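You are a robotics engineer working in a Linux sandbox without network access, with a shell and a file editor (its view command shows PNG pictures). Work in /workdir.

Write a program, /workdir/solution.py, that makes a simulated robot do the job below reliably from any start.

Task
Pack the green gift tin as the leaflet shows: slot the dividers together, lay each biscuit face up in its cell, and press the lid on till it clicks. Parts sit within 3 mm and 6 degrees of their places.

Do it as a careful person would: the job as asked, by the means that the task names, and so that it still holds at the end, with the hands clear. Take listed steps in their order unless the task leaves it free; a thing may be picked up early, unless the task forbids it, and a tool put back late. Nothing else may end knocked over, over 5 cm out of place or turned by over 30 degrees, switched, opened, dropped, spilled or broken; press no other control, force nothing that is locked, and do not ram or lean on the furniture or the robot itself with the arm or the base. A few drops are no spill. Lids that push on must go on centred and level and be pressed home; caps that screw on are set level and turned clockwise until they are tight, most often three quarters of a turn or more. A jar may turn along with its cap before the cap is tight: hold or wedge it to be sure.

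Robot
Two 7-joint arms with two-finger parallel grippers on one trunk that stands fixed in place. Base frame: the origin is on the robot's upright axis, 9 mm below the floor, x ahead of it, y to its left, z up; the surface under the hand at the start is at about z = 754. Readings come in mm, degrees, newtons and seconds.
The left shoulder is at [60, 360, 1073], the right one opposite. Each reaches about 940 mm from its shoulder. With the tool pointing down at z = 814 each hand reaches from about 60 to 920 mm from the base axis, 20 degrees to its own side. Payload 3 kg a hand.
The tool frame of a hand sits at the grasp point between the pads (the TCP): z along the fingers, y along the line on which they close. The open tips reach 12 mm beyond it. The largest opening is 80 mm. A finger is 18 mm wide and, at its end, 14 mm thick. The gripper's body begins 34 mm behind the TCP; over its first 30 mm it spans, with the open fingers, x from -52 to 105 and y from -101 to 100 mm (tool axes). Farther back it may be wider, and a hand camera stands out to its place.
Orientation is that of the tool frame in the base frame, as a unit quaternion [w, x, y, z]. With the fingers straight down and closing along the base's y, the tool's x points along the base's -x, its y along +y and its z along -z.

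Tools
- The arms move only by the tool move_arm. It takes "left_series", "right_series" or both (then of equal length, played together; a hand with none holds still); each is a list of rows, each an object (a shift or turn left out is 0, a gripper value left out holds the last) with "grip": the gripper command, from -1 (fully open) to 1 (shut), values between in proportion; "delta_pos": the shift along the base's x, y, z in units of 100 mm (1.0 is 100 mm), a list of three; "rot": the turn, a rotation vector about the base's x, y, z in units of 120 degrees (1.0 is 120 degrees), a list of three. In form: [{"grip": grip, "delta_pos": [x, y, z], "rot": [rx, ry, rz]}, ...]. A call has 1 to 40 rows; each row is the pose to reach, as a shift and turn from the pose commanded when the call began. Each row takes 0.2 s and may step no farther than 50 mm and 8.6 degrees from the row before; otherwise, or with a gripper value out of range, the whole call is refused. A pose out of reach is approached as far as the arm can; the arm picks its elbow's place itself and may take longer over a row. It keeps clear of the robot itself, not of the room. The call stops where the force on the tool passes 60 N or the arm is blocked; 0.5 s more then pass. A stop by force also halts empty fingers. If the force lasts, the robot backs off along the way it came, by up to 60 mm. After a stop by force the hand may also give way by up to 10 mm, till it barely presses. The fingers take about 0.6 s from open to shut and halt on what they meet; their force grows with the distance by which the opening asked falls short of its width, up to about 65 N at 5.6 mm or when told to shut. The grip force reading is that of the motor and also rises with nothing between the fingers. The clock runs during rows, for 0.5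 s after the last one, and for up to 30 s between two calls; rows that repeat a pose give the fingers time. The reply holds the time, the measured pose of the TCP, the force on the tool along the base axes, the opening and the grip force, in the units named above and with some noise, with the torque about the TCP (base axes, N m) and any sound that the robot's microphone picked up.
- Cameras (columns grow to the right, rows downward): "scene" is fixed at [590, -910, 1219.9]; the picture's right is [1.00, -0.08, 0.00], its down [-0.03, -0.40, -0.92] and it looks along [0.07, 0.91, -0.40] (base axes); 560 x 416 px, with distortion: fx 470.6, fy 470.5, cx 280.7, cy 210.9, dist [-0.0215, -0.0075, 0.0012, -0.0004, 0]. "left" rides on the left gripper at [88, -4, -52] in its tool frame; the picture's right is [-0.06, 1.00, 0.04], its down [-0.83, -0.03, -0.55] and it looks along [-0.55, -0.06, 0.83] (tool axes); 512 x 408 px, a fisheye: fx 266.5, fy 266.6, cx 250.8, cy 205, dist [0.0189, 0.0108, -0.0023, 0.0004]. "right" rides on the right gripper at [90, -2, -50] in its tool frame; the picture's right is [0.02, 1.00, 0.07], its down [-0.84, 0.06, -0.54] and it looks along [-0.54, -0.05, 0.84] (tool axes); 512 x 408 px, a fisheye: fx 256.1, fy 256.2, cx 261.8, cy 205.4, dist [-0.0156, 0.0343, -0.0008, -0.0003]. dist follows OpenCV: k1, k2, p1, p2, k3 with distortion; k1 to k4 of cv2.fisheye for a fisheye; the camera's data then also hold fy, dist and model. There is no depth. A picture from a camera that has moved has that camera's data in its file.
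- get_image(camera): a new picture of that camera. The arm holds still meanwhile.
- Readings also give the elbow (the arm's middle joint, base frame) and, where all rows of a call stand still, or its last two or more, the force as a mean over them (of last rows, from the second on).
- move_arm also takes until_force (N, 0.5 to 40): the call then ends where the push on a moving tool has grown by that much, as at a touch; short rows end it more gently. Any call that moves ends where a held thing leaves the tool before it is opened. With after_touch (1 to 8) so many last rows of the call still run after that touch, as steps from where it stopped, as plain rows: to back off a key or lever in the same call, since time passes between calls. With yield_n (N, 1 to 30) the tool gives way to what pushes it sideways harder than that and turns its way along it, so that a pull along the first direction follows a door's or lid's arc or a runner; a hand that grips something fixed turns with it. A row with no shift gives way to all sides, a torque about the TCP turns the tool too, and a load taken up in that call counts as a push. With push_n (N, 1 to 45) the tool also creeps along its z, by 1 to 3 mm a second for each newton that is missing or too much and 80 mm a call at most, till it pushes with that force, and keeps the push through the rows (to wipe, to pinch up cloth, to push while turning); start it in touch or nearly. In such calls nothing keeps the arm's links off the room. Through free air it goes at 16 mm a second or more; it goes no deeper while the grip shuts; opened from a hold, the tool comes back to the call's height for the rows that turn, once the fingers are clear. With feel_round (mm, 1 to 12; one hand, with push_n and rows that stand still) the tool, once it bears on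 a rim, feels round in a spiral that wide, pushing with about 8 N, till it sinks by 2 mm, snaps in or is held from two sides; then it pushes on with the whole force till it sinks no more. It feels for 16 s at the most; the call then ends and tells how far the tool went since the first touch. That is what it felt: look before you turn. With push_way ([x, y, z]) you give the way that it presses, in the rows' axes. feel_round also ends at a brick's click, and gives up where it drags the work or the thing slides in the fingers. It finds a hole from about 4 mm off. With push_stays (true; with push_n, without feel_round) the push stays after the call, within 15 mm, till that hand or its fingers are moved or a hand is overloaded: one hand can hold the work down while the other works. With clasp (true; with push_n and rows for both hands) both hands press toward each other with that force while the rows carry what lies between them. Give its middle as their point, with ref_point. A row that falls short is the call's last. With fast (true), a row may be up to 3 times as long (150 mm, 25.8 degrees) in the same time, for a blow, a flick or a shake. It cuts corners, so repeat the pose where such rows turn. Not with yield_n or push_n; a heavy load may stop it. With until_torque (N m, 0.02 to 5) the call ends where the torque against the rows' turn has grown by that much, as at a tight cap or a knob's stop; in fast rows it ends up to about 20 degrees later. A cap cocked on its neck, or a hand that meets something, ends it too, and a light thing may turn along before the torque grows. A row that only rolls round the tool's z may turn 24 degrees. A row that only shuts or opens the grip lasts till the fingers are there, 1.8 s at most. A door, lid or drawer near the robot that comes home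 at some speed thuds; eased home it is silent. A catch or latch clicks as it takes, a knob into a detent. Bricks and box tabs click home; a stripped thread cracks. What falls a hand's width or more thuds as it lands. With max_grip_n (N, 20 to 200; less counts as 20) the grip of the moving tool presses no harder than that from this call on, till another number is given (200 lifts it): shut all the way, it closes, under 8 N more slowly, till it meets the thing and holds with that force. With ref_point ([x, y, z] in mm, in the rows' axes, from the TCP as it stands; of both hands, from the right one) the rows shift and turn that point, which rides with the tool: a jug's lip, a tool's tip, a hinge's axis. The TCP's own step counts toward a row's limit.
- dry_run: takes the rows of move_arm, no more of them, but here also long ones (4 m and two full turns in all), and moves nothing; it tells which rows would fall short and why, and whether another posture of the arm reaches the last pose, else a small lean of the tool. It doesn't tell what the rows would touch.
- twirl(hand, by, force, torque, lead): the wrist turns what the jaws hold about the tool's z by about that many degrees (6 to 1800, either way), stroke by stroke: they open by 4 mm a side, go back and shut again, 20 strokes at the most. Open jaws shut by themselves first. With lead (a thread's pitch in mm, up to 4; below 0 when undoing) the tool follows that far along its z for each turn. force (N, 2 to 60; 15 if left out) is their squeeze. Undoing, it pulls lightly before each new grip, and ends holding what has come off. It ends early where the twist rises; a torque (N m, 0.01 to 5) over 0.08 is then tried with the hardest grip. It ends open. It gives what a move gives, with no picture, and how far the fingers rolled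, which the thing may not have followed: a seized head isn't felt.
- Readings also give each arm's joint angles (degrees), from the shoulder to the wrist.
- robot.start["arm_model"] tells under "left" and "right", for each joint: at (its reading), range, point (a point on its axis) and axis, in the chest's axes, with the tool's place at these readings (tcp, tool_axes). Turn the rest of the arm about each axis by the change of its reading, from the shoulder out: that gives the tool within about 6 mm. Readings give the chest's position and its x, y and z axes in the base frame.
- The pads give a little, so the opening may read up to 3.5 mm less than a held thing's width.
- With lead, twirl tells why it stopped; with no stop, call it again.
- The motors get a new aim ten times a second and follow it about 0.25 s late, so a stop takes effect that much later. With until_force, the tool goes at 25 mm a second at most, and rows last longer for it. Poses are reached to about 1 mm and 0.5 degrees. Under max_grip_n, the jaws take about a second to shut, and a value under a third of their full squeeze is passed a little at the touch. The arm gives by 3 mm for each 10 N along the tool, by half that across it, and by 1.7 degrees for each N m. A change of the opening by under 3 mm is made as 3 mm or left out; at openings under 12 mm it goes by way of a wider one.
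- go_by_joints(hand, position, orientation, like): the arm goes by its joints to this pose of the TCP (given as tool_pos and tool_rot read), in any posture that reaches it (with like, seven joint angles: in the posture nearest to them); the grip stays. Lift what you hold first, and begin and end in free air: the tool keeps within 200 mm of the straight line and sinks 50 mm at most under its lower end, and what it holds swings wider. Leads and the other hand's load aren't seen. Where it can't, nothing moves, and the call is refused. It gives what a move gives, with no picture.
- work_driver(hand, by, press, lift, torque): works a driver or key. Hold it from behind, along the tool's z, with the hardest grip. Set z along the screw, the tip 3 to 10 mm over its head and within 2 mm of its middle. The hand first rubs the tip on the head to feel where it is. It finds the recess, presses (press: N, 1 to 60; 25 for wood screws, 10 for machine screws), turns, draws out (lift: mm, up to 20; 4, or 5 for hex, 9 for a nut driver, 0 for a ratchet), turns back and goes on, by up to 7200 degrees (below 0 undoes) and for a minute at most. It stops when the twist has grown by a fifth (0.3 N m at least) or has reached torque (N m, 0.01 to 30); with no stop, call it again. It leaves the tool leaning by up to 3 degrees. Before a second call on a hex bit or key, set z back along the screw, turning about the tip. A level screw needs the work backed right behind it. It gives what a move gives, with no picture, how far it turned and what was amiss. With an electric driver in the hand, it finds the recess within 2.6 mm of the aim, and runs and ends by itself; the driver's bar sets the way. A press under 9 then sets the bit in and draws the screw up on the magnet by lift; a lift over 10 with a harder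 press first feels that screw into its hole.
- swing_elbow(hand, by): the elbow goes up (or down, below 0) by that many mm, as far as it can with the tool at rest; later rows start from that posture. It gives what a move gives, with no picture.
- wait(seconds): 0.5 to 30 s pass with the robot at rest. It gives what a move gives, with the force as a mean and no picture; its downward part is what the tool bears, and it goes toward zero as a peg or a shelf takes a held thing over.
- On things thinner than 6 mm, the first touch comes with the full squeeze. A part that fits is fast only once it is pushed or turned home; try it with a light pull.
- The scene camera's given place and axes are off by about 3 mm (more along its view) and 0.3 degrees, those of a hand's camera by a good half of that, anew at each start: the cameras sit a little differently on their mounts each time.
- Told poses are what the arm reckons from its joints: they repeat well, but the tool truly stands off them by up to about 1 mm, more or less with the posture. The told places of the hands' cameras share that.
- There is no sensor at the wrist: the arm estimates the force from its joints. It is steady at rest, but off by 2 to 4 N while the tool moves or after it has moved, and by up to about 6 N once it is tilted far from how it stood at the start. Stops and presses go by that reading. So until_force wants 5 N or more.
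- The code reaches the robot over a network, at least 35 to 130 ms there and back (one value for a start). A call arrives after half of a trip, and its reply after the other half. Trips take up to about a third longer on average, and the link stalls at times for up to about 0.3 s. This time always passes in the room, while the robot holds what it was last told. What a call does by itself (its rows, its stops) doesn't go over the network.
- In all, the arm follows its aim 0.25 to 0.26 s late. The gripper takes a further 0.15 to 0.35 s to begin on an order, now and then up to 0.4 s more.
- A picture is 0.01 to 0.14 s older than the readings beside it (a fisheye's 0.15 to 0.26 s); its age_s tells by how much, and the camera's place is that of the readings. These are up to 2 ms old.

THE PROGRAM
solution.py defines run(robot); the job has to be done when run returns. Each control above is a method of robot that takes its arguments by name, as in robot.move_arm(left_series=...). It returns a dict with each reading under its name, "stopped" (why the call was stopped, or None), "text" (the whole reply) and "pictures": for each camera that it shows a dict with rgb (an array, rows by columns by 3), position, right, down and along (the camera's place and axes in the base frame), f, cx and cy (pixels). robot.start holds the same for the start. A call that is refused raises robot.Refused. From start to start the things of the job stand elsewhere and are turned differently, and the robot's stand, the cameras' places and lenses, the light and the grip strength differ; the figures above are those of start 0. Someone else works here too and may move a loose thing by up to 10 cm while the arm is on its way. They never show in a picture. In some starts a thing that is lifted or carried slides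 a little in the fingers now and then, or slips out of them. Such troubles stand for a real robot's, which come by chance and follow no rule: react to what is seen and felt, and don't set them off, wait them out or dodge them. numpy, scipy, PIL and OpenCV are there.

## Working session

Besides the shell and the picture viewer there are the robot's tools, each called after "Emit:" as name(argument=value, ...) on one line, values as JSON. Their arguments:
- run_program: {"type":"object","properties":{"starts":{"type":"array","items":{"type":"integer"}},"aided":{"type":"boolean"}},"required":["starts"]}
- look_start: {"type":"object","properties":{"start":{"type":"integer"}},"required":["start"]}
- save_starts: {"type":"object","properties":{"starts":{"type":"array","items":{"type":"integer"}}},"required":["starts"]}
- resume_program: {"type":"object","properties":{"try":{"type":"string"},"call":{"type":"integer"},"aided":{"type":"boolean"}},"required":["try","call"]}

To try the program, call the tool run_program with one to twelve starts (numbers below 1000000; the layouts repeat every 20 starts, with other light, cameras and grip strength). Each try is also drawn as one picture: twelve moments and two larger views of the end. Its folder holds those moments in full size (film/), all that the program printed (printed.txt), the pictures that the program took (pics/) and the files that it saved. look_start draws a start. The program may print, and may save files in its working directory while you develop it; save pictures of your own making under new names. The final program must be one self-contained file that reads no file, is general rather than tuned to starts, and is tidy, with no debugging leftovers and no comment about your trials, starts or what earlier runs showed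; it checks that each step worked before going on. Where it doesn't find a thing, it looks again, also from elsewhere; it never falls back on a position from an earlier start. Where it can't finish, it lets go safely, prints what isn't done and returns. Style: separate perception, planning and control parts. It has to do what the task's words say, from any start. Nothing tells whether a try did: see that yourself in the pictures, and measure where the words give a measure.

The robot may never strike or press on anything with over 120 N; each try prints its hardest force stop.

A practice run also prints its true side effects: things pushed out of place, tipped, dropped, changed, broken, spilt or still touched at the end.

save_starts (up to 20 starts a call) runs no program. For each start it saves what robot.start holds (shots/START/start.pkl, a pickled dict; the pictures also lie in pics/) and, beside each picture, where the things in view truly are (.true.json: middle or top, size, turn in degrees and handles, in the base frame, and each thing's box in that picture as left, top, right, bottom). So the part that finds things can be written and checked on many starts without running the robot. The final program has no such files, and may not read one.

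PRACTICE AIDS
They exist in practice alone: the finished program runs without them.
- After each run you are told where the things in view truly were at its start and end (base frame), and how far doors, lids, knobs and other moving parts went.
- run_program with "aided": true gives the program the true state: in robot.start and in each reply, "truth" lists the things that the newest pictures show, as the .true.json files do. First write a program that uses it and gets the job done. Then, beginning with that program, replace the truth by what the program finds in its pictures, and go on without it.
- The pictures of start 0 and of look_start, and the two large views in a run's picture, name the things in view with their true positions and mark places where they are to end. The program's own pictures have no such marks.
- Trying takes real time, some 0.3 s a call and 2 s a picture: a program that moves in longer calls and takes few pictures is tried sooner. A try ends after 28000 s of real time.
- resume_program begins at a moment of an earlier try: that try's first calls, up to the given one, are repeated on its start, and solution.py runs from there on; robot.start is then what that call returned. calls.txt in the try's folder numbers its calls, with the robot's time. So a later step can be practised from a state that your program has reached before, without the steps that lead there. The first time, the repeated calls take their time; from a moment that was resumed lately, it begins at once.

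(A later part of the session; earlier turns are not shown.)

```bash
cd /workdir && cat src/b_w_things.py
```

```text
def find_mount_error(view):
    """How far a hand's camera sits from its told place, by how it sees the finger pads; None if unclear."""
    x, y = PAD_FRONT, view.opening / 2 + PAD_THICKNESS
    pad = np.array([[[x, y, PAD_END - 1], [x, y, PAD_START + 3]], [[x - 3, y, PAD_START], [2 - x, y, PAD_START]],
                    [[x, y - 6, PAD_END], [x, y - 2, PAD_END]]])
    fit = fit_outline([view], Outline.of_lines([*pad, *(pad[:, ::-1] * [1, -1, 1])], BRIGHT, 1.0),
                      view.hand, 1.0, [3, 3, 3, 0, 0, 0, 0], 7.0, View.frames)
    return (view.hand.p - fit.pose.p) @ view.hand.R if fit.support > 0.85 else None


def level_grid(middle, half, step, yaw=0.0):
    """A level square of points round middle, whose first index runs along yaw."""
    offsets = np.arange(-half, half + step / 2, step)
    return middle + offsets[:, None, None] * heading(yaw) + offsets[:, None] * heading(yaw + 90.0)


def peaks_of(score, least, apart):
    return zip(*np.nonzero((score > least) & (score == ndimage.maximum_filter(score, apart))))


def distinct(candidates, apart):
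    """The poses of (score, pose) pairs, the best first, without those near a better one."""
    kept = []
    for _, pose in sorted(candidates, key=lambda pair: -pair[0]):
        if all(flat_distance(pose.p, other.p) > apart for other in kept):
            kept.append(pose)
    return kept


def best_fit(fits, least):
    return max((fit for fit in fits if fit and fit.support > least), key=lambda fit: fit.support, default=None)


def spot_squares(view, z, tones, halves, step=3.0):
    """Rough poses of level squares at height z, into which one of the tones rises."""
    candidates = []
    for yaw in np.arange(0.0, 90.0, 3.0):
        grid = level_grid(view.aim_at(z), 390.0, step, yaw)
        image, seen = view.colours(grid) @ np.transpose(tones), view.sees(grid)
        sides = []
        for axis in (0, 1):
            slope = ndimage.gaussian_filter(image, (1, 1, 0), order=(1 - axis, axis, 0))
            for sign in (1, -1):
                evidence = np.tanh((sign * slope).max(-1).clip(0) ** 2 / 0.04 ** 2) * seen
                side = ndimage.uniform_filter1d(evidence, int(1.8 * min(halves) / step) | 1, 1 - axis)
                sides.append((side, sign, axis))
        for half in np.unique(np.round(halves / step)).astype(int):
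            around = np.array([np.roll(side, sign * half, axis) for side, sign, axis in sides])
            score = (around.mean(0) + around.min(0)) / 2
            candidates += [(score[at], Pose(grid[at], about_z(yaw))) for at in peaks_of(score, 0.25, 15)]
    return distinct(candidates, 12.0)[:6]


# The tin. Its frame is at the middle of its rim.

TIN_RIM = Outline.of_square(TIN_HALF, -1.4, np.array([0.8, -0.4, 0.6]))


def spot_tin(view, z, scales):
    """The open tin, taking its rim to be at height z; or None."""
    squares = [pose for pose in spot_squares(view, z, [BLUE - RED, BLUE / 2], TIN_HALF * np.array(scales))
               if np.median(view.colours(level_grid(pose.p, 60.0, 5.0)) @ GREEN) < 0.25]
    return best_fit([fit_outline([view], TIN_RIM, pose, scale, [4, 4, 0, 0, 0, 2, 2], 6.0)
                     for pose in squares for scale in scales], 0.6)


def measure_tin(views, rough):
    """The tin's pose and scale from several views, given how it appears in the first; or None."""
    guesses = [views[0].slide(rough.pose, rough.pose.p[2] + rise) for rise in np.arange(-21.0, 22.0, 7.0)]
    return best_fit([fit_outline(views, TIN_RIM, pose, share * rough.scale, [5, 5, 8, 0, 0, 3, 4], 6.0)
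                     for pose, share in guesses], 0.7)


def track_tin(view, pose, scale):
    """The tin, if it stands within a few mm of pose and two sides that meet are seen; or None."""
    fit = fit_outline([view], TIN_RIM, pose, scale, [3, 3, 1, 0, 0, 2, 0], 5.0)
    sides = fit.matched.reshape(2, 2, -1).sum((0, 2))
    return fit if fit.support > 0.55 and sides.min() > 12 else None


# The lid. Its frame is at the middle of its top, under the knob.

LID_BORDER = Outline.of_square(LID_LINE + 1.3, 0.0, RED)
LID_INNER_BORDER = Outline.of_square(LID_LINE - 1.3, 0.0, -RED)


def fit_lid(views, pose, scale, search):
    """The lid near pose, by the gold line round its top; or None."""
    fit = fit_outline(views, LID_BORDER, pose, scale, [8, 8, 10, 4, 4, 4, 0], search)
    fit = fit_outline(views, LID_BORDER + LID_INNER_BORDER, fit.pose, scale, [3, 3, 3, 3, 3, 3, 0], 1.5)
    return best_fit([fit], 0.55)


def spot_lid(view, z, scale):
    squares = spot_squares(view, z, [GREEN / 3], LID_HALF * scale * np.array([0.97, 1.0, 1.03, 1.06]))
    return best_fit([fit_lid([view], pose, scale, 12.0) for pose in squares], 0.6)


# The dividers. A card's frame is at the middle of its top edge, with x along it.

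CARD_SIDE = np.array([[[5 - CARD_HALF, -CARD_THICKNESS / 2, 0.0], [CARD_HALF - 5, -CARD_THICKNESS / 2, 0.0]]])
CARD_ENDS = np.array([[[CARD_HALF, -0.6, -4.5], [CARD_HALF, 0.6, -4.5]],
                      [[-CARD_HALF, 0.6, -4.5], [-CARD_HALF, -0.6, -4.5]]])
CARD_TONE = np.array([1.1, 0.2, -1.0])


def spot_cards(view, z, scale, step=2.0):
    """Rough poses of upright cards whose tops are at height z, the clearest first."""
    candidates, run = [], int(2 * CARD_HALF * scale / step) | 1
    for yaw in np.arange(0.0, 90.0, 2.0):
        grid = level_grid(view.aim_at(z), 330.0, step, yaw)
        image, seen = ndimage.gaussian_filter(view.colours(grid) @ WARM, 0.7), view.sees(grid)
        for axis in (0, 1):
            ridge = image - np.maximum(np.roll(image, 6, 1 - axis), np.roll(image, -6, 1 - axis))
            stripe = ndimage.uniform_filter1d(np.tanh(ridge.clip(0) / 0.15) * seen, run, axis, mode="constant")
            beyond = [np.roll(ndimage.uniform_filter1d(image, 5, axis), k * (run // 2 + 3), axis) for k in (1, -1)]
            ends = ndimage.uniform_filter1d(image, run, axis) - np.maximum(*beyond)
            score = stripe * np.tanh(ends / 0.25)
            candidates += [(score[at], Pose(grid[at], about_z(yaw + 90.0 * axis))) for at in peaks_of(score, 0.2, 9)]
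    flanks = np.array([[x, y, 0.0] for x in range(-80, 81, 10) for y in (-12.0, 12.0)])
    return [pose for pose in distinct(candidates, 22.0)
            if np.mean(view.colours(pose.apply(flanks)) @ GREEN > 0.3) < 0.25]


def fit_card(view, pose, scale, spread, search):
    """The card near pose, by its ends and those edges of its top that stand out in this view; or None."""
    aside = (view.camera.p - pose.p) @ pose.R[:, 1]
    sides = [CARD_SIDE * [sign, sign, 1] for sign in (1, -1) if sign * aside > -20.0]
    outline = Outline.of_lines(np.vstack([CARD_ENDS, *sides]), CARD_TONE, 4.0)
    return best_fit([fit_outline([view], outline, pose, scale, spread, search)], 0.6)


def fit_whole_card(view, pose, scale):
    """The card near pose, seen from its side with both its ends; or None."""
    fits = [fit_card(view, pose.along([x, 0.0, 0.0]), scale, [5, 5, 0, 0, 0, 2, 3], 11.0) for x in (0.0, -14.0, 14.0)]
    return best_fit([fit for fit in fits if fit and fit.matched[:6].sum() > 4 and 0.99 < fit.scale / scale < 1.03], 0.7)


def measure_card(top, side, seat, scale):
    """The pose of the card that stands in or over a seat, from a view along it and one across it; or None."""
    lined_up = fit_card(top, seat, scale, [0, 3, 0, 0, 0, 2, 0], 6.0)
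    if not lined_up:
        return None
    rests = [(0.0, 0.0), (9.0, 5.5), (9.0, -5.5), (18.0, 11.0), (18.0, -11.0), (16.0, 0.0), (33.0, 0.0)]
    guesses = (lined_up.pose * Pose(rise * scale * UP, turn([0.0, pitch, 0.0])) for rise, pitch in rests)
    fit = next(filter(None, (fit_card(side, guess, scale, [2, 0, 5, 0, 3, 0, 1], 5.0) for guess in guesses)), None)
    return fit and fit.pose


def has_slots_up(view, pose, scale):
    """Whether the top edge of a card has gaps where slots would open into it."""
    along = CELL_PITCH / 2 * np.array([[-1.0], [1.0]]) + np.arange(-14.0, 14.1, 0.5)
    tone = view.colours(pose.apply(scale * along[..., None] * [1, 0, 0] - 0.5 * UP)) @ CARD_TONE
    tone = ndimage.uniform_filter1d(tone, 5, 1)
    return np.mean(np.median(tone, 1) - tone[:, 22:-22].min(1)) > 0.2


# The biscuits. A biscuit's frame is at the middle of its face, with the motif upright along y.

ICINGS = {"chocolate": (21.3, COCOA), "apricot": (21.9, BLUE), "raspberry": (21.9, BLUE)}
SPOKES = np.arange(3.0, 360.0, 6.0)


@dataclass
class Biscuit:
    kind: str
    pose: Pose

    @property
    def lie(self):
        """Its pose, taken as level unless it clearly leans."""
        return self.pose if self.pose.lean > 6.0 else self.pose.levelled()


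def motif_points(kind):
    """The edge of the window in a biscuit's face, anticlockwise."""
    if kind == "chocolate":
        return 8.7 * heading(SPOKES)
    if kind == "apricot":
        off_point = np.radians(np.abs(wrap(SPOKES - 90.0, 72.0)))
        return (6.9 / np.cos(off_point - np.radians(57.0)))[:, None] * heading(SPOKES)
    radii = np.interp(np.abs(wrap(SPOKES - 90.0)), [0, 12, 25, 42, 60, 75, 90, 110, 135, 160, 180],
                      [6.0, 8.6, 10.8, 12.2, 12.0, 10.9, 9.2, 7.6, 7.1, 8.0, 10.0])
    return radii[:, None] * heading(SPOKES)


def icing_outline(kind):
    radius, tone = ICINGS[kind]
    angles = np.arange(0.0, 360.0, 3.75)
    return Outline.of_loop((radius + 0.4 * heading(SCALLOPS * angles)[:, :1]) * heading(angles), tone)


def window_outline(kind):
    return Outline.of_loop(motif_points(kind), -ICINGS[kind][1])


def ring_colours(view, pose, radii):
    return view.colours(pose.apply(np.multiply.outer(radii, heading(SPOKES))))


def likely_kinds(view, pose, scale):
    """What the biscuit whose face is about at pose may be, by the colour of its window; the likeliest first."""
    window, icing = (ring_colours(view, pose, scale * np.arange(inner, inner + 5.0)) for inner in (1.0, 14.0))
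    red, green, blue = np.median(window, (0, 1)) - np.median(icing, (0, 1))
    if red - green < 0.2 and green > -0.27:
        return ["chocolate", "apricot"]
    return ["apricot", "raspberry"] if green - blue > -0.23 * blue else ["raspberry", "apricot"]


def turned_upright(view, pose, kind, scale):
    """The biscuit at pose, turned to its motif and to the scallops of its edge."""
    radius, tone = ICINGS[kind]
    edge = ring_colours(view, pose, scale * (radius - 0.6)) @ tone
    spin = bearing(edge @ heading(SCALLOPS * SPOKES)) / SCALLOPS
    if kind != "chocolate":
        face = ring_colours(view, pose, scale * np.arange(1.0, 16.0)) @ tone
        face = np.median(face[-2:]) - face
        window = np.clip(2 * face / max(np.median(face[:5]), 0.2), 0, 1).sum(0)
        harmonics = np.fft.rfft(window) * np.conj(np.fft.rfft(length(motif_points(kind))))
        harmonics[:2] = 0.0
        uprights = np.argmax(np.fft.irfft(harmonics, 360)) + np.arange(0.0, 360.0, SYMMETRY[kind])
        spin = min(uprights, key=lambda upright: abs(wrap(upright - spin, 360.0 / SCALLOPS)))
    return Biscuit(kind, pose.spun(spin))


def fit_face(views, biscuit, scale, spread, search):
    """The biscuit, moved onto the edges of its icing and its window; None if they aren't there."""
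    window = window_outline(biscuit.kind)
    fit = fit_outline(views, window + icing_outline(biscuit.kind), biscuit.pose, scale, spread, search)
    inner = slice(len(window.points))
    clear = fit.support > 0.65 and fit.matched[inner].sum() > 0.45 * fit.seen[inner].sum()
    return Biscuit(biscuit.kind, fit.pose) if clear else None


def find_biscuit(views, pose, scale, search):
    """Whichever biscuit lies face up within search mm of pose, or None. Several views also give its height."""
    free = 3.0 * (len(views) > 1)
    for kind in likely_kinds(views[-1], pose, scale):
        face = fit_outline(views, icing_outline(kind), pose, scale, [search, search, free, 0, 0, 0, 0], search).pose
        biscuit = fit_face(views, turned_upright(views[-1], face, kind, scale), scale, [1, 1, *[free] * 3, 2, 2], 1.5)
        if biscuit:
            return biscuit
    return None


def spot_faces(view, middle, scale, half, step=1.5):
    """Rough places of rings of icing at the height of middle, the clearest first."""
    grid = level_grid(middle, half + 30.0, step)
    image = ndimage.gaussian_filter(view.colours(grid), (1.2, 1.2, 0))

    def ring(radius):
        shifts = np.round(radius * scale / step * heading(np.arange(0.0, 360.0, 30.0))).astype(int)
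        return np.array([np.roll(image, shift[:2], (0, 1)) for shift in shifts])

    icing = ring(16.0)
    colour = icing.mean(0)
    score = (np.minimum(length(image - colour), 1.5 * np.sort(length(ring(28.0) - colour), 0)[2:8].mean(0))
             - 1.5 * length(icing - colour).mean(0)) * view.sees(grid) * (flat_distance(grid, middle) < half)
    return distinct([(score[at], Pose(grid[at], np.eye(3))) for at in peaks_of(score, 0.15, 9)], 25.0)


def biscuit_at(view, pose, scale, within):
    """The biscuit whose face is level with pose and within that many mm of it, or None."""
    middles = level_grid(pose.p, within, 1.5, pose.yaw).reshape(-1, 1, 1, 3)
    rings = scale * np.multiply.outer([2.5, 5.0, 14.5, 18.5], heading(np.arange(0.0, 360.0, 30.0)))
    warmth = view.colours((middles + rings).reshape(len(middles), -1, 3)).reshape(-1, 2, 24, 3) @ WARM
    middle = middles[np.argmax(warmth.mean(2) @ [1, -1] - warmth[:, 1].std(1))].ravel()
    return find_biscuit([view], Pose(middle, pose.R), scale, 3.0)


def spot_biscuits(views, table, scale):
    """The biscuits on the table, the tray or the tin. Two views tell them from those that the leaflet shows."""
    found, heights = [], table + scale * np.arange(12.0, 62.0, 2.0)
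    for view in views:
        for place in spot_faces(view, view.aim_at(table + (TRAY_FLOOR + BISCUIT_HEIGHT) * scale), scale, 330.0)[:25]:
            poses = [view.slide(place, z)[0] for z in heights]
            patches = np.array([level_grid(pose.p, 16.0, 2.0) for pose in poses])
            pose = poses[np.std(views[0].colours(patches) - views[1].colours(patches), (1, 2)).sum(1).argmin()]
            new = all(flat_distance(pose.p, biscuit.pose.p) > 15.0 for biscuit in found)
            if new and all(each.sees(pose.p) for each in views):
                found += filter(None, [find_biscuit(views, pose, scale, 3.0)])
    return found


def spot_tray_rim(view, biscuits, table, scale):
    """Points of the tray's dark rim where it runs near biscuits."""
    middles = np.array([at_height(biscuit.pose.p, table + TRAY_RIM * scale) for biscuit in biscuits])
    rings = np.multiply.outer(np.arange(30.0, 50.0, 5.0), heading(np.arange(0.0, 360.0, 10.0)))
    points = (middles[:, None, None] + rings).reshape(-1, 3)
    shade = view.colours(points) @ BRIGHT
    bare = view.sees(points) & (flat_distance(points[:, None], middles).min(1) > 29.0)
    return points[bare & (shade < np.median(shade) - 0.55)]
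```

```bash
cd /workdir && cat src/c_reach.py src/d_plan.py src/e_arm.py
```

```text
# ---------------------------------------------------------------------------------------------
# Planning
# ---------------------------------------------------------------------------------------------

class Reach:
    """What an arm can reach and how it gives under load, from the robot's own arm model."""

    def __init__(self, start, side):
        model = start["arm_model"][side]
        shoulder, elbow, wrist = np.array(model["point"])[[1, 3, 5]]
        hand = np.array(model["tcp"]) - wrist
        along = hand @ model["axis"][6]
        self.shoulder = np.array(start["chest position"]) + shoulder
        self.span = length(elbow - shoulder) + length(wrist - elbow)
        self.hand_length, self.hand_offset = abs(along), np.sqrt(hand @ hand - along ** 2)
        low, high = sorted(-np.sign(along) * np.array(model["range"][6]))
        self.twist_middle, self.twist_range = (low + high) / 2, (high - low) / 2

    def slack(self, pose):
        """How far the arm is from being fully stretched."""
        along = pose.R[..., :, 2]
        flange = pose.p - self.hand_length * along - self.shoulder
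        axial = np.sum(flange * along, -1)
        radial = np.sqrt(np.maximum(np.sum(flange ** 2, -1) - axial ** 2, 0.0))
        return self.span - np.hypot(axial, radial - self.hand_offset)

    def twist(self, pose):
        """The wrist's turn from the posture with the camera on the shoulder's side."""
        home = np.einsum("...i,...ij->...j", self.shoulder - pose.p, pose.R)
        return wrap(bearing(home), around=self.twist_middle)

    def yaw(self, pose):
        """The hand's yaw, counted the way round that the wrist can go."""
        return wrap(pose.yaw, around=self.twist(pose) + bearing(pose.p - self.shoulder))

    def cost(self, pose):
        """0 for a comfortable pose, more near the arm's limits, infinite beyond them."""
        slack, twist = self.slack(pose), self.twist(pose)
        spare = self.twist_range - np.abs(twist - self.twist_middle)
        cost = (np.maximum(0.0, 25.0 - slack) ** 2 / 25.0 + np.maximum(0.0, 30.0 - spare) / 3.0
                + np.abs(twist) / 60.0)
        return np.where((slack > 2.0) & (spare > 10.0), cost, np.inf)

    def drawn_in(self, pose, slack):
        """The pose, shifted toward the shoulder as far as it takes to leave that much slack."""
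        for _ in range(6):
            lack = slack - self.slack(pose)
            if lack > 0:
                pose = pose.moved(lack * heading(bearing(self.shoulder - pose.p)))
        return pose

    def give(self, pose):
        """Shift and turn of the tool for each mm that an upward force lifts it off its aim."""
        arm = pose.p - self.shoulder
        outward, radius = heading(bearing(arm)), length(arm[:2])
        return UP - 0.65 * arm[2] / radius * outward, np.degrees(1.1 / radius) * np.cross(outward, UP)

    def path(self, start, goal, step):
        """Poses from start to goal, at most step apart, that ease in and out and stay in reach."""
        spin = self.yaw(goal) - self.yaw(start)
        swing = rotvec_of(about_z(-spin) @ goal.R @ start.R.T)
        slack = min(self.slack(start), self.slack(goal), 15.0) - 1.0
        count = int(np.ceil(1.3 * max(length(goal.p - start.p) / step, (abs(spin) + length(swing)) / 8.0, 0.1)))
        while True:
            shares = np.arange(1, count + 1) / count
            shares -= 0.3 * np.sin(2 * np.pi * shares) / (2 * np.pi)
            poses = [self.drawn_in(Pose(start.p + t * (goal.p - start.p),
                                        about_z(t * spin) @ turn(t * swing) @ start.R), slack) for t in shares]
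            if length(np.diff([start.p] + [pose.p for pose in poses], axis=0)).max() < 48.0:
                return poses
            count += 2


ALL_ROUND = np.arange(0.0, 360.0, 6.0)


def card_seat(tin, scale, number):
    """Cards 0 and 1 stand along the tin with their slots up, cards 2 and 3 across them."""
    place = [0.0, CELL_PITCH * (number % 2 - 0.5), TIN_FLOOR + CARD_HEIGHT - TIN_HEIGHT]
    return tin.spun(-90.0 * (number // 2)).along(scale * np.array(place))


def biscuit_seat(tin, scale, cell):
    return tin.along(scale * np.array([*CELL_PITCH * np.array(cell), TIN_FLOOR + BISCUIT_HEIGHT - TIN_HEIGHT]))


def misplacement(biscuit, seat):
    """The shift and the turn that would bring a biscuit to its seat."""
    return at_height(seat.p - biscuit.pose.p, 0.0), wrap(seat.yaw - biscuit.pose.yaw, SYMMETRY[biscuit.kind])


def plan_look(reach, camera, target, distance, yaws, slant):
    """A hand pose that sees target from a distance, slant degrees off straight down, or more if reach demands."""
    yaw, extra = (grid.ravel() for grid in np.meshgrid(yaws, np.arange(0.0, 38.0 - slant, 4.0)))
    axes = hand_pose(target, yaw, slant + extra - CLEAR_SLANT).R
    hands = Pose(target - axes @ (camera + distance * CLEAR_SIGHT), axes)
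    costs = np.minimum(reach.cost(hands) + extra / 4.0, 1000.0 - reach.slack(hands) + 5 * np.abs(reach.twist(hands)))
    return reach.drawn_in(hands[costs.argmin()], 10.0)


def grasps(depth, yaws=ALL_ROUND, tilts=(0.0, -10.0, 10.0, -18.0, 18.0, -25.0, -30.0)):
    """Hand poses in a part's frame whose fingertips reach that deep under its origin."""
    yaw, tilt = (grid.ravel() for grid in np.meshgrid(yaws, tilts))
    rise = 0.8 * FINGER_HALF_WIDTH * np.abs(np.sin(np.radians(tilt))) - depth
    return hand_pose(rise[:, None] * UP, yaw, tilt)


def edge_grasps(depth):
    return grasps(depth, (0.0, 180.0), (0.0, -8.0, 8.0, -16.0, 16.0))


@dataclass
class Carry:
    """A way to bring a part to its seat: the arm, its grasp, and how the part is turned on the seat."""
    cost: float
    side: str
    grasp: Pose
    spin: float


def plan_carry(reaches, side_at_work, part, seat, symmetry, options, costs=0.0):
    """The easiest carry with one of the grasps in options; its cost is infinite if there is none."""
    carries = []
    for side, reach in reaches.items():
        fetching = (part * options).raised(20.0)
        so_far = costs + 2.0 * (side != side_at_work) + options.lean / 3.0 + reach.cost(fetching)
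        for spin in np.arange(0.0, 360.0, symmetry):
            placing = (seat.spun(spin) * options).raised(30.0)
            total = so_far + reach.cost(placing) + np.abs(reach.yaw(placing) - reach.yaw(fetching)) / 100.0
            carries.append(Carry(total.min(), side, options[total.argmin()], spin))
    return min(carries, key=lambda carry: carry.cost)


def crowding(hands, opening, neighbours, tray_rim, tin, scale):
    """For each hand pose, a cost for coming near other biscuits, the tray's rim or the tin."""
    fingers = [[x, side * (opening / 2 + y), TIP] for x in (-FINGER_HALF_WIDTH, 0.0, FINGER_HALF_WIDTH)
               for y in (0.0, FINGER_THICKNESS / 2, FINGER_THICKNESS) for side in (1, -1)]
    points = hands.apply(np.vstack([fingers, GRIPPER_BODY]))
    gaps = [np.maximum(outside_square(points, tin, (TIN_HALF + 2) * scale), points[..., 2] - tin.p[2])]
    gaps += [np.maximum(flat_distance(points, top) - BISCUIT_RADIUS * scale, points[..., 2] - top[2])
             for top in neighbours]
    to_rim = flat_distance(points[:, :len(fingers), None], tray_rim).min((1, 2), initial=np.inf)
    return np.maximum(0.0, 7.0 - np.min(gaps, (0, 2))) ** 2 / 2 + np.clip(7.0 - to_rim, 0.0, 3.0) * 2


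def delivering(hand, held, goal):
    """The hand, turned about the upright and shifted so that what it holds lies at goal."""
    axes = about_z(goal.yaw - held.yaw) @ hand.R
    return Pose(goal.p - axes @ (hand.inverse() * held).p, axes)


def lowest_tip(hand, opening):
    corners = [[x * FINGER_HALF_WIDTH, y * (opening / 2 + FINGER_THICKNESS), TIP] for x in (1, -1) for y in (1, -1)]
    return hand.apply(corners)[:, 2].min()


def plan_pull(tin, scale, needs, keep_off):
    """The shortest shift of the tin that gives each (reach, slack) of needs and clears each (point, gap)."""
    shifts = np.multiply.outer(np.arange(0.0, 170.0, 5.0), heading(np.arange(150.0, 211.0, 5.0))).reshape(-1, 3)
    costs = length(shifts) - shifts[:, 0]
    for reach, slack in needs:
        costs += 10.0 * np.maximum(0.0, slack - reach.slack(hand_pose(tin.p + shifts, 0.0)))
    intrusions = [gap - outside_square(point - share * shifts, tin, TIN_HALF * scale)
                  for point, gap in keep_off for share in (0.25, 0.5, 0.75, 1.0)]
    return shifts[np.argmin(costs + 3.0 * np.max(intrusions, 0, initial=0.0))]


# ---------------------------------------------------------------------------------------------
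# Control
# ---------------------------------------------------------------------------------------------

class Arm:
    """One arm with its gripper and camera. Moves are given as poses in the base frame."""

    def __init__(self, robot, side):
        self.robot, self.side, self.reach = robot, side, Reach(robot.start, side)
        self.rest = hand_pose(self.reach.shoulder * [1, 1.4, 1] + [350.0, 0.0, -50.0], 0.0)
        self.heard, self.taken_from = "", None
        self._read(robot.start)
        self.aim = self.pose
        self.mount = self.pose.inverse() * camera_pose(robot.start["pictures"][side])
        self.mount_errors = []

    def _read(self, reply):
        w, x, y, z = reply[self.side + "_tool_rot"]
        self.pose = Pose(np.array(reply[self.side + "_tool_pos"], float), Rotation.from_quat([x, y, z, w]).as_matrix())
        self.upward_force = reply[self.side + "_wrist_force"][2]
        self.opening, self.squeeze = reply[self.side + "_grip_width"], reply[self.side + "_grasp_force"]
        self.heard += str(reply.get("heard") or "")

    def _send(self, poses, opening=None, **options):
        """One call of move_arm. Gives the reason why it stopped early, if it did."""
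        grip = {} if opening is None else {"grip": float(np.clip(1 - 2 * opening / WIDE_OPEN, -1, 1))}
        rows = [{"delta_pos": ((pose.p - self.aim.p) / 100).tolist(),
                 "rot": (rotvec_of(pose.R @ self.aim.R.T) / 120).tolist(), **grip} for pose in poses]
        reply = self.robot.move_arm(**{self.side + "_series": rows}, **options)
        self._read(reply)
        fell_short = reply["stopped"] or "out of reach" in reply["text"]
        self.aim = self.pose if fell_short else poses[-1]
        if "left the tool" in (reply["stopped"] or ""):
            self.taken_from = None
            raise Trouble("it slipped out of the fingers")
        return reply["stopped"]

    def _follow(self, goals, step, **options):
        poses = [pose for start, goal in zip([self.aim, *goals], goals) for pose in self.reach.path(start, goal, step)]
        poses.append(poses[-1])
        return not any(self._send(poses[first:first + 40], **options) for first in range(0, len(poses), 40))

    def is_at(self, pose, within):
        return length(pose.p - self.pose.p) < within and length(rotvec_of(pose.R @ self.pose.R.T)) < within

    def move(self, *goals, step=40.0, opening=None):
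        require(self._follow(goals, step, opening=opening), "the arm was stopped on its way")

    def travel(self, goal, clear_height, opening=None):
        """Go to goal through free air, moving sideways only at or above clear_height."""
        if self.aim.p[2] < clear_height - 1.0:
            self.move(self.aim.raised(clear_height - self.aim.p[2]))
        self.move(goal.raised(max(0.0, clear_height - goal.p[2])), goal, opening=opening)
        if not self.is_at(goal, 1.2):
            self.aim = self.pose
            self.move(goal)

    def lower(self, goal):
        """Go gently to goal. False if the hand touched something before it was there."""
        self._follow([goal], 5.0, until_force=8.0)
        return self.is_at(goal, 1.5)

    def press(self, line, limit, step=3.0, sound=None):
        """Push down along the upright through line till a sound, or till the force passes limit(height over line).

        The arm gives sideways as well as upward, so its aim is led off the line to make up for that.
        The hand ends unloaded; the height at which it stopped is returned.
        """
        rest, self.heard = self.upward_force, ""
        shift, spin = self.reach.give(line)
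        while True:
            height, sag = self.pose.p[2] - line.p[2], max(0.0, self.pose.p[2] - self.aim.p[2])
            loaded = sag > 1.0
            if height < -14.0 or sag > 45.0 or (sound and sound in self.heard):
                break
            if loaded and self.upward_force - rest > limit(height):
                break
            lead = loaded * (sag + step / 2)
            if self._send([Pose(at_height(line.p - lead * shift, self.aim.p[2] - step), turn(-lead * spin) @ line.R)]):
                break
            require(self.aim is not self.pose, "the hand can't go down there")
        height = self.pose.p[2] - line.p[2]
        self.move(self.pose, step=10.0)
        return height

    def rub(self, shift, spin):
        """Settle lightly on what lies just under the fingertips, then shift and turn them."""
        for _ in range(10):
            self._send([self.aim.raised(-1.2)])
            if self.pose.p[2] - self.aim.p[2] > 1.3:
                break
        tips = self.aim.along(TIP * UP)
        self.move(Pose(tips.p + shift, about_z(spin) @ tips.R).along(-TIP * UP), step=2.0)

    def open_to(self, opening, force=FULL_GRIP):
        self._send([self.aim] * 3, opening, max_grip_n=force)

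    def clamp(self, thickness, force=FULL_GRIP):
        """Shut the fingers on a sturdy thing."""
        self.open_to(0.0, force)
        self.taken_from = self.aim
        require(max(0.3, thickness - 4.0) < self.opening < thickness + 3.0, "the fingers missed it")

    def cradle(self, width):
        """Hold a brittle thing: the weakest grip, with the opening asked only a little under its width."""
        self.open_to(width - PINCH, WEAKEST_GRIP)
        self.taken_from = self.aim
        require(self.squeeze > 1.5, "the fingers missed it")

    def release(self):
        self.taken_from = None
        self.open_to(max(14.0, self.opening + 5.0))

    def look(self):
        picture = self.robot.get_image(camera=self.side)["pictures"][self.side]
        if self.opening > WIDE_OPEN - 5.0 and len(self.mount_errors) < 5:
            error = find_mount_error(View(picture, self.mount, self.opening))
            self.mount_errors += [] if error is None else [error]
        return View(picture, self.mount, self.opening, np.median(self.mount_errors or [np.zeros(3)], 0))
```

```bash
cd /workdir && cat src/f_job.py; cat dev/rec.py; cat build.sh
```

```text
# ---------------------------------------------------------------------------------------------
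# The job
# ---------------------------------------------------------------------------------------------

AHEAD, LEFT, RIGHT = (660.0, 30.0), (600.0, 330.0), (640.0, -260.0)
VANTAGES = [AHEAD, LEFT, RIGHT, (700.0, 500.0), (700.0, 200.0), (700.0, -120.0), (700.0, -450.0),
            (480.0, 480.0), (480.0, 0.0), (480.0, -400.0)]
TRIES = 4


class Packer:
    """Packs the tin step by step, and looks at the table anew after any step that went wrong."""

    def __init__(self, robot):
        self.robot = robot
        self.arms = {side: Arm(robot, side) for side in ("left", "right")}
        self.arm = self.arms["left"]
        self.table, self.scale = ROUGH_TABLE_HEIGHT, 1.0
        self.tin, self.cards, self.biscuits, self.tray_rim, self.in_cells = None, [], [], np.zeros((0, 3)), {}
        self.needs, self.keep_off = [], []
        self.mishap_at, self.clicked = None, False

    def run(self):
        steps = [("find the tin", self.find_tin), ("bring the tin within reach", self.prepare)]
        steps += [(f"slot in divider {number + 1}", partial(self.slot_card, number)) for number in range(4)]
        steps += [(f"lay the {kind} biscuit in cell {cell}", partial(self.lay_biscuit, cell))
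                  for cell, kind in CELLS.items()]
        steps += [("set the lid on", self.set_lid_on), ("press the lid home", self.press_lid_home)]
        for number, (name, step) in enumerate(steps):
            if not any(self.attempt(name, step) for _ in range(TRIES)):
                print("Not done: " + "; ".join(name for name, _ in steps[number:]) + ".")
                return
        print("The tin is packed and its lid has clicked shut.")

    def attempt(self, name, step):
        try:
            step()
            return True
        except Exception as trouble:
            print(f"Could not {name}: {trouble}.")
            self.mishap_at = self.arm.pose.p
            with suppress(Trouble, self.robot.Refused):
                self.let_go()
            return False

    def let_go(self):
        """Set down what the hand holds, if possible where it came from, and lift the hand clear."""
        arm, origin = self.arm, self.arm.taken_from
        if origin:
            if not arm.is_at(origin, 3.0):
                with suppress(Trouble):
                    self.go(origin.raised(25.0))
                arm.lower(arm.aim.raised(origin.p[2] - arm.aim.p[2]))
            arm.release()
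        arm.move(arm.aim.raised(max(0.0, self.clear_height + 30.0 - arm.aim.p[2])))

    # Moving and looking. One arm works at a time, while the other rests at its side.

    @property
    def clear_height(self):
        return self.table + TIN_HEIGHT * self.scale + 58.0

    def go(self, goal, opening=None):
        for other in self.arms.values():
            if other is not self.arm and not other.is_at(other.rest, 10.0):
                other.travel(other.rest, self.clear_height, WIDE_OPEN)
        self.arm.travel(goal, self.clear_height, opening)

    def nearest_arm(self, point):
        return min(self.arms.values(), key=lambda arm: flat_distance(point, arm.reach.shoulder))

    def outward(self, point):
        return bearing(point - self.arm.reach.shoulder)

    def look_at(self, target, distance, yaws=ALL_ROUND, slant=0.0):
        hand = plan_look(self.arm.reach, self.arm.mount.p, target, distance, yaws, slant)
        self.go(hand, None if self.arm.taken_from else WIDE_OPEN)
        return self.arm.look()

    def search(self, near):
        """Views of the table from one place after another, beginning near a point."""
        near = at_height(near, self.table)
        for place in sorted({tuple(near[:2]), *VANTAGES}, key=lambda place: length(near[:2] - place)):
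            place = at_height(place, self.table)
            if not self.arm.taken_from:
                self.arm = self.nearest_arm(place)
            yield self.look_at(place, 400.0, [0.0])

    def plan(self, *task):
        return plan_carry({side: arm.reach for side, arm in self.arms.items()}, self.arm.side, *task)

    def choose(self, carry):
        require(np.isfinite(carry.cost), "no arm reaches it")
        self.arm = self.arms[carry.side]
        return carry

    def take(self, hand, thickness, force=200):
        self.arm.move(hand.raised(self.arm.aim.p[2] - hand.p[2]))
        require(self.arm.lower(hand), "the fingers met something on their way down")
        self.arm.clamp(thickness, force)

    # The tin.

    def find_tin(self):
        spot = partial(spot_tin, z=self.table + TIN_HEIGHT, scales=np.arange(0.86, 1.15, 0.04))
        for glimpse in filter(None, map(spot, self.search(AHEAD))):
            above = self.look_at(glimpse.pose.p, 280.0)
            rough = spot(above)
            if not rough:
                continue
            middle = rough.pose.p
            views = [self.look_at(middle, 170.0, [self.outward(middle) + veer], 27.0) for veer in (80.0, 0.0, -80.0)]
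            fit = measure_tin([above, *views], rough)
            if fit:
                self.tin, self.scale = Pose(fit.pose.p, about_z(wrap(fit.pose.yaw, 90.0))), fit.scale
                self.table, self.mishap_at = self.tin.p[2] - TIN_HEIGHT * self.scale, None
                return
        raise Trouble("it is nowhere to be seen")

    def tin_is_in(self, view):
        """Update the tin's place from a view. False if it isn't seen about where it was."""
        level = Pose(at_height(self.tin.p, self.table + TIN_HEIGHT * self.scale), self.tin.R)
        fit = track_tin(view, level, self.scale)
        if fit:
            self.tin = fit.pose
        return bool(fit)

    def view_tin(self):
        """A view of the whole tin from above, wherever it stands now."""
        others = self.search(self.tin.p)
        while not self.tin_is_in(view := self.look_at(self.tin.p, 230.0)):
            rough = next(filter(None, (spot_tin(other, self.tin.p[2], [self.scale]) for other in others)), None)
            pose = require(rough, "the tin is nowhere to be seen").pose
            self.tin = Pose(pose.p, about_z(wrap(pose.yaw, 90.0, self.tin.yaw)))
        return view

    def prepare(self):
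        self.cards = require(next(self.card_sightings(LEFT), None), "no dividers are to be seen")
        self.find_biscuits(RIGHT)
        rack, tray = self.cards[0].p, np.mean([biscuit.pose.p for biscuit in self.biscuits], 0)
        self.needs = [(self.nearest_arm(rack).reach, 42.0), (self.nearest_arm(tray).reach, 0.0)]
        self.keep_off = [(card.along([end * CARD_HALF * self.scale, 0, 0]).p, 45.0)
                         for card in self.cards[:4] for end in (1, -1)]
        self.keep_off += [(biscuit.pose.p, 65.0) for biscuit in self.biscuits]
        self.take_stock()
        self.pull_tin_in()

    def take_stock(self):
        """After a mishap, find the tin anew and forget where the loose parts were. Gives the mishap's place."""
        place = self.mishap_at
        if place is not None:
            self.cards, self.biscuits = [], []
            self.inspect_cells()
            self.pull_tin_in()
        self.mishap_at = None
        return place

    def pull_tin_in(self):
        """Slide the tin nearer by its wall, if an arm could not work over all of it."""
        if all(reach.slack(hand_pose(self.tin.p, 0.0)) > slack - 10.0 for reach, slack in self.needs):
            return
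        shift = plan_pull(self.tin, self.scale, self.needs, self.keep_off)
        facing = wrap(0.0, 90.0, bearing(shift) - self.tin.yaw) - 90.0

        def wall():
            return self.tin.spun(facing).along([0.0, TIN_HALF * self.scale, 0.0])

        carry = self.choose(self.plan(wall(), wall().moved(shift), 360.0, edge_grasps(10.0)))
        self.view_tin()
        self.go((wall() * carry.grasp).raised(22.0), 24.0)
        self.take(wall() * carry.grasp, TIN_WALL, 30)
        self.arm.taken_from = None
        try:
            self.arm.move(self.arm.aim.moved(shift), step=10.0)
        finally:
            self.arm.open_to(24.0)
        self.tin = self.tin.moved(shift)
        self.view_tin()

    # The dividers.

    def card_sightings(self, near):
        for view in self.search(near):
            cards = [card for card in spot_cards(view, self.table + RACK_TOP * self.scale, self.scale)
                     if outside_square(card.p, self.tin, TIN_HALF * self.scale) > 35.0]
            if cards:
                yield cards[:6]

    def beside(self, card):
        return self.look_at(card.p, 165.0, [wrap(card.yaw + 90.0, 180.0, self.outward(card.p))], 27.0)

    def find_card(self, slots_up):
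        """A card in the rack that stands the right way up."""
        sightings = self.card_sightings(LEFT)
        while True:
            for guess in sorted(self.cards[:4], key=lambda card: card.p[0]) + self.cards[4:]:
                self.arm = self.nearest_arm(guess.p)
                view = self.beside(guess)
                fit = fit_whole_card(view, guess, self.scale)
                if fit and has_slots_up(view, fit.pose, self.scale) == slots_up:
                    self.cards = [card for card in self.cards if card is not guess]
                    return fit.pose
            self.cards = require(next(sightings, None), "none is to be seen standing the right way up")

    def card_over_seat(self, number):
        """The card that stands in or over a seat, or None."""
        seat = card_seat(self.tin, self.scale, number)
        top = self.look_at(seat.p, 165.0, [wrap(seat.yaw, 180.0, self.outward(seat.p))], CLEAR_SLANT)
        side = self.beside(seat)
        require(self.tin_is_in(side), "the tin has moved")
        return measure_card(top, side, card_seat(self.tin, self.scale, number), self.scale)

    def is_seated(self, card, number):
        ends = self.scale * CARD_HALF * np.array([[1.0, 0, 0], [-1.0, 0, 0]])
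        seat = card_seat(self.tin, self.scale, number)
        return card and np.abs((seat.inverse() * card).apply(ends)[:, 1:]).max() < TOLERANCE

    def slot_card(self, number):
        card = None if self.take_stock() is None else self.card_over_seat(number)
        if self.is_seated(card, number):
            return
        card = card or self.find_card(slots_up=number < 2)
        carry = self.choose(self.plan(card, card_seat(self.tin, self.scale, number), 180.0, edge_grasps(15.0)))
        self.go((card * carry.grasp).raised(28.0), 18.0)
        fit = require(fit_card(self.arm.look(), card, self.scale, [0, 3, 0, 0, 0, 2, 0], 5.0), "it has moved")
        self.take(fit.pose * carry.grasp, CARD_THICKNESS)
        self.arm.move(self.arm.aim.raised(20.0), step=8.0)
        self.insert_card(number, carry)
        self.arm.release()
        require(self.is_seated(self.card_over_seat(number), number), "it doesn't sit right")

    def insert_card(self, number, carry):
        entry = (TIN_HEIGHT - TIN_FLOOR) * self.scale

        def line(offset=(0.0, 0.0)):
            return card_seat(self.tin, self.scale, number).spun(carry.spin).along([*offset, 0.0]) * carry.grasp

        def limit(height):
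            return 8.0 if height > entry - 4.0 else 14.0 if height < 1.0 else 22.0

        for offset in ((0.0, 0.0), (0.0, 1.5), (0.0, -1.5), (2.5, 0.0), (-2.5, 0.0)):
            self.go(line().raised(entry + 18.0))
            if not self.tin_is_in(self.arm.look()):
                self.view_tin()
                self.go(line().raised(entry + 18.0))
            self.arm.move(line(offset).raised(entry + 8.0))
            require(self.arm.is_at(line(offset).raised(entry + 8.0), 1.5), "the hand can't get over its seat")
            if self.arm.press(line(offset), limit, 3.5) < 7.0:
                return
        raise Trouble("it jams")

    # The biscuits.

    def find_biscuits(self, near):
        """Search until all the biscuits that are not yet in cells are known."""
        self.biscuits, rims = [], []
        for view in self.search(near):
            self.arm.move(self.arm.reach.drawn_in(self.arm.aim.moved(self.arm.reach.shoulder * [0, 0.22, 0]), 10.0))
            for biscuit in spot_biscuits([view, self.arm.look()], self.table, self.scale):
                top = biscuit.pose.p
                in_tin = outside_square(top, self.tin, TIN_HALF * self.scale) < 0 and top[2] < self.tin.p[2] - 12.0
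                in_reach = self.nearest_arm(top).reach.slack(hand_pose(top, 0.0)) > -85.0
                if in_reach and not in_tin and all(flat_distance(top, other.pose.p) > 15.0 for other in self.biscuits):
                    self.biscuits.append(biscuit)
            if self.biscuits:
                rims.append(spot_tray_rim(view, self.biscuits, self.table, self.scale))
            if len(self.biscuits) + len(self.in_cells) >= len(CELLS):
                break
        require(self.biscuits, "no biscuit is to be seen lying face up")
        self.tray_rim = np.vstack(rims)

    def inspect_cells(self):
        view = self.view_tin()
        found = {cell: biscuit_at(view, biscuit_seat(self.tin, self.scale, cell), self.scale, 14.0) for cell in CELLS}
        self.in_cells = {cell: biscuit for cell, biscuit in found.items() if biscuit}

    def lay_biscuit(self, cell):
        mishap = self.take_stock()
        if cell not in self.in_cells:
            if not any(biscuit.kind == CELLS[cell] for biscuit in self.biscuits):
                self.find_biscuits(RIGHT if mishap is None else mishap)
            self.deliver_biscuit(*self.fetch_biscuit(cell), cell)
            self.inspect_cells()
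        self.centre_biscuit(cell)

    def fetch_biscuit(self, cell):
        """Pick up the handiest biscuit for a cell. Gives it as it lies in the hand's frame, and its carry."""
        width, kind = 2 * BISCUIT_RADIUS * self.scale, CELLS[cell]
        seat, options = biscuit_seat(self.tin, self.scale, cell), grasps(11.0 * self.scale)

        def plan(biscuit):
            face = biscuit.pose.levelled()
            neighbours = [other.pose.p for other in self.biscuits if other is not biscuit]
            rim = self.tray_rim[flat_distance(self.tray_rim, biscuit.pose.p) < 55.0]
            costs = crowding(face * options, width + 9.0, neighbours, rim, self.tin, self.scale)
            on_tin = outside_square(biscuit.pose.p, self.tin, TIN_HALF * self.scale) < width / 2
            return biscuit, self.plan(face, seat, SYMMETRY[kind], options, costs - 1e3 * on_tin)

        plans = require([plan(biscuit) for biscuit in self.biscuits if biscuit.kind == kind], "none lies face up")
        guess, carry = min(plans, key=lambda pair: pair[1].cost)
        hand = guess.pose.levelled() * self.choose(carry).grasp
        self.go(hand.raised(130.0), width + 9.0)
        above = self.arm.look()
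        self.arm.move(hand.raised(32.0))
        biscuit = find_biscuit([self.arm.look(), above], guess.lie, self.scale, 4.0)
        require(biscuit and biscuit.kind == kind, "it has moved")
        hand = biscuit.lie * carry.grasp
        self.arm.move(hand.raised(18.0))
        if not self.arm.lower(hand):
            require(self.arm.pose.p[2] < hand.p[2] + 6.0, "the fingers met something on their way down")
            self.arm.move(self.arm.pose.raised(0.7))
        self.arm.cradle(width)
        self.biscuits = [other for other in self.biscuits if other is not guess]
        return Biscuit(kind, self.arm.pose.inverse() * biscuit.lie), carry

    def deliver_biscuit(self, held, carry, cell):
        """Lower a biscuit into its cell as far as the fingers can go, and let go of it."""
        def release_pose(hand, face):
            goal = delivering(hand, face, biscuit_seat(self.tin, self.scale, cell).spun(carry.spin))
            return goal.raised(self.tin.p[2] + 3.0 - lowest_tip(goal, self.arm.opening))

        self.go(release_pose(carry.grasp, carry.grasp * held.pose).raised(40.0))
        view = self.arm.look()
        seen = fit_face([view], Biscuit(held.kind, view.hand * held.pose), self.scale, [1, 1, 2, 3, 3, 8, 0], 3.0)
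        face = carry.grasp * view.hand.inverse() * require(seen, "it has shifted in the fingers").pose
        if not self.tin_is_in(view):
            self.view_tin()
            self.go(release_pose(carry.grasp, face).raised(40.0))
        goal = release_pose(carry.grasp, face)
        self.arm.move(goal.raised(10.0))
        require(self.arm.lower(goal), "something is in the way over the cell")
        self.arm.release()

    def centre_biscuit(self, cell):
        """Check the biscuit in a cell, and slide it to its seat under the shut fingertips if it is off."""
        for nudges in range(5):
            biscuit = self.in_cells.get(cell)
            require(biscuit and biscuit.kind == CELLS[cell], "it doesn't lie face up in its cell")
            shift, spin = misplacement(biscuit, biscuit_seat(self.tin, self.scale, cell))
            if max(length(shift) / TOLERANCE, abs(spin) / TURN_TOLERANCE) < 0.7 + 0.05 * nudges:
                return
            face = biscuit.pose.levelled()
            hand = face * self.choose(self.plan(face, face, 360.0, grasps(0.0))).grasp
            self.go(hand.raised(45.0), 0.0)
            self.arm.open_to(0.0)
            self.arm.move(hand.raised(5.0))
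            self.arm.rub(shift, spin)
            self.inspect_cells()
        raise Trouble("it lies off the middle of its cell")

    # The lid.

    def view_lid(self, guess):
        views = [self.look_at(guess.p, 220.0, [self.outward(guess.p) + veer], 25.0) for veer in (-45.0, 45.0)]
        return fit_lid(views, guess, self.scale, 10.0)

    def find_lid(self, near):
        for view in self.search(near):
            rough = spot_lid(view, self.table + 2 * LID_SKIRT * self.scale, self.scale)
            fit = rough and self.view_lid(rough.pose)
            if fit:
                return fit.pose
        raise Trouble("it is nowhere to be seen")

    def set_lid_on(self):
        mishap = self.take_stock()
        lid = self.find_lid(LEFT if mishap is None else mishap)
        carry = self.choose(self.plan(lid, self.tin, 90.0, grasps(14.0 - KNOB_HEIGHT * self.scale)))
        self.inspect_cells()
        for cell in CELLS:
            self.centre_biscuit(cell)
        self.choose(carry)
        self.go((lid * carry.grasp).raised(45.0), 50.0)
        fit = fit_lid([self.arm.look()], lid, self.scale, 4.0)
        require(fit and length(fit.pose.p - lid.p) < 6.0, "it has moved")
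        self.take(fit.pose * carry.grasp, 2 * KNOB_RADIUS * self.scale)
        seat = self.tin.raised(LID_SEAT * self.scale).spun(carry.spin)
        self.go((seat * carry.grasp).raised(30.0))
        view = self.arm.look()
        held = fit_lid([view], view.hand * carry.grasp.inverse(), self.scale, 8.0)
        line = seat * require(held, "it has shifted in the fingers").pose.inverse() * view.hand
        self.arm.move(line.raised(LID_SKIRT + 6.0))
        height = self.arm.press(line, lambda height: 8.0 if height > 7.5 else LID_FORCE, 3.5, CLICK)
        require(height < 7.5, "it doesn't go over the rim")
        self.clicked = CLICK in self.arm.heard
        self.arm.release()

    def press_lid_home(self):
        """Press with shut fingers, first on the knob and then round it, until the lid has clicked and lies level."""
        seat = self.tin.raised(LID_SEAT * self.scale)
        for spot in [KNOB_HEIGHT * UP, *(80.0 * heading(np.arange(45.0, 360.0, 90.0)))]:
            lid = require(self.view_lid(seat), "it isn't to be seen on the tin").pose
            if self.clicked and lid.lean < 1.2 and lid.p[2] < seat.p[2] + TOLERANCE:
                return
            place = lid.along(self.scale * spot).levelled()
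            hand = place * self.choose(self.plan(place, place, 360.0, grasps(0.0))).grasp
            self.go(hand.raised(8.0), 0.0)
            self.arm.press(hand, lambda height: LID_FORCE, 3.5, CLICK)
            self.clicked |= CLICK in self.arm.heard
        raise Trouble("it doesn't click shut")


def run(robot):
    Packer(robot).run()

# ---- development recorder (not part of the final program)
import pickle as _pickle, sys as _sys, time as _time
_run = run
class _Rec:
    def __init__(s, robot):
        s._r = robot; s.start = robot.start; s.Refused = robot.Refused; s.log = [('start', {}, robot.start, '')]; s.truth = {}
    def __getattr__(s, n):
        f = getattr(s._r, n)
        def call(**kw):
            fr = _sys._getframe(1); names = []
            while fr and fr.f_code.co_name not in ('run', 'attempt'): names.append(fr.f_code.co_name); fr = fr.f_back
            r = f(**kw); s.log.append((n, kw, r, '<'.join(names)))
            if r.get('stopped') or r.get('heard') or 'out of reach' in r.get('text', ''):
                note('!!', '<'.join(names[1:]), r.get('stopped'), r.get('heard'), [str(r[k])[:120] for k in r if 'reach' in k])
            return r
        return call
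NOTES = []
def note(*a):
    NOTES.append('[%d] ' % (len(REC.log) - 1) + ' '.join(str(np.round(x, 2)) if isinstance(x, (float, np.ndarray, np.floating)) else str(x) for x in a))
def _true(name, p):
    c = [t for t in REC.log[-1][2].get('truth') or [] if name in t['name']]
    return min(c, key=lambda t: length(t['centre'] - p)) if c else None
def _after(cls, name):
    def deco(g):
        f = getattr(cls, name)
        def w(self, *a, **k):
            r = f(self, *a, **k); g(self, r, *a, **k); return r
        setattr(cls, name, w)
    return deco
@_after(Packer, 'attempt')
def _(s, r, name, step): note('STEP', name, r, 't', [l[2]['time_s'] for l in REC.log if 'time_s' in l[2]][-1])
@_after(Packer, 'find_tin')
def _(s, r):
    t = _true('green gift', s.tin.p); note('tin', s.tin.p, s.tin.yaw, round(s.scale, 4), s.table, t and (t['centre'], t['yaw'], round(t['size'][0] / 194, 3), t['foot_top_z']))
@_after(Packer, 'prepare')
def _(s, r): note('prepared', s.tin.p, s.tin.yaw, len(s.cards), len(s.biscuits), len(s.tray_rim))
@_after(Packer, 'find_biscuits')
def _(s, r, near): note('biscuits', [(b.kind[0], *np.round(b.pose.p - s.table * UP).astype(int).tolist(), int(b.pose.lean)) for b in s.biscuits])
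@_after(Packer, 'is_seated')
def _(s, r, card, n): note('seated', r, card and (card_seat(s.tin, s.scale, n).inverse() * card).apply(np.array([[93., 0, 0], [-93, 0, 0]])).ravel())
@_after(Packer, 'inspect_cells')
def _(s, r):
    o = []
    for c, b in s.in_cells.items():
        d, a = misplacement(b, biscuit_seat(s.tin, s.scale, c)); o.append('%s%.1f/%.0f' % (b.kind[0], length(d), a))
        t, T = _true('biscuit', b.pose.p), _true('green gift', s.tin.p)
        if t and T:
            psi = wrap(T['yaw'], 90, s.tin.yaw); o[-1] += '(%.1f/%.0f)' % (flat_distance(t['centre'], biscuit_seat(Pose(np.array(T['centre']), about_z(psi)), T['size'][0] / 194, c).p), wrap(psi - t['yaw'], SYMMETRY[b.kind]))
    note('cells', *o)
@_after(Packer, 'view_lid')
def _(s, r, g): note('lid', *([r.pose.p - s.tin.p, wrap(r.pose.yaw - s.tin.yaw, 90), r.pose.lean, r.support] if r else [None]))
@_after(Arm, 'press')
def _(s, r, line, *a):
    L = []
    for l in REC.log[-2::-1]:
        if not l[3].startswith('_send<press'): break
        L.append('%.1f:%.0f' % (l[2][s.side + '_tool_pos'][2] - line.p[2], l[2][s.side + '_wrist_force'][2]))
    note('press', s.pose.p - line.p, *L[::-1])
@_after(Arm, 'cradle')
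def _(s, r, w): note('cradle', s.side, s.opening - w, s.squeeze, 'lean', s.pose.lean)
@_after(Arm, 'clamp')
def _(s, r, *a): note('clamp', s.side, s.opening, 'lean', s.pose.lean)
@_after(Arm, 'rub')
def _(s, r, *a): note('RUB', *a)
def run(robot):
    global REC
    REC = _Rec(robot); t = _time.process_time()
    try: _run(REC)
    finally:
        note('cpu', _time.process_time() - t)
        _pickle.dump(REC.log, open('rec.pkl', 'wb'))
        open('notes.txt', 'w').write('\n'.join(NOTES) + '\n')
#!/bin/bash
cd /workdir; cat src/[a-f]_*.py "$@" > solution.py; python3 -c "import solution" && wc -l solution.py
```

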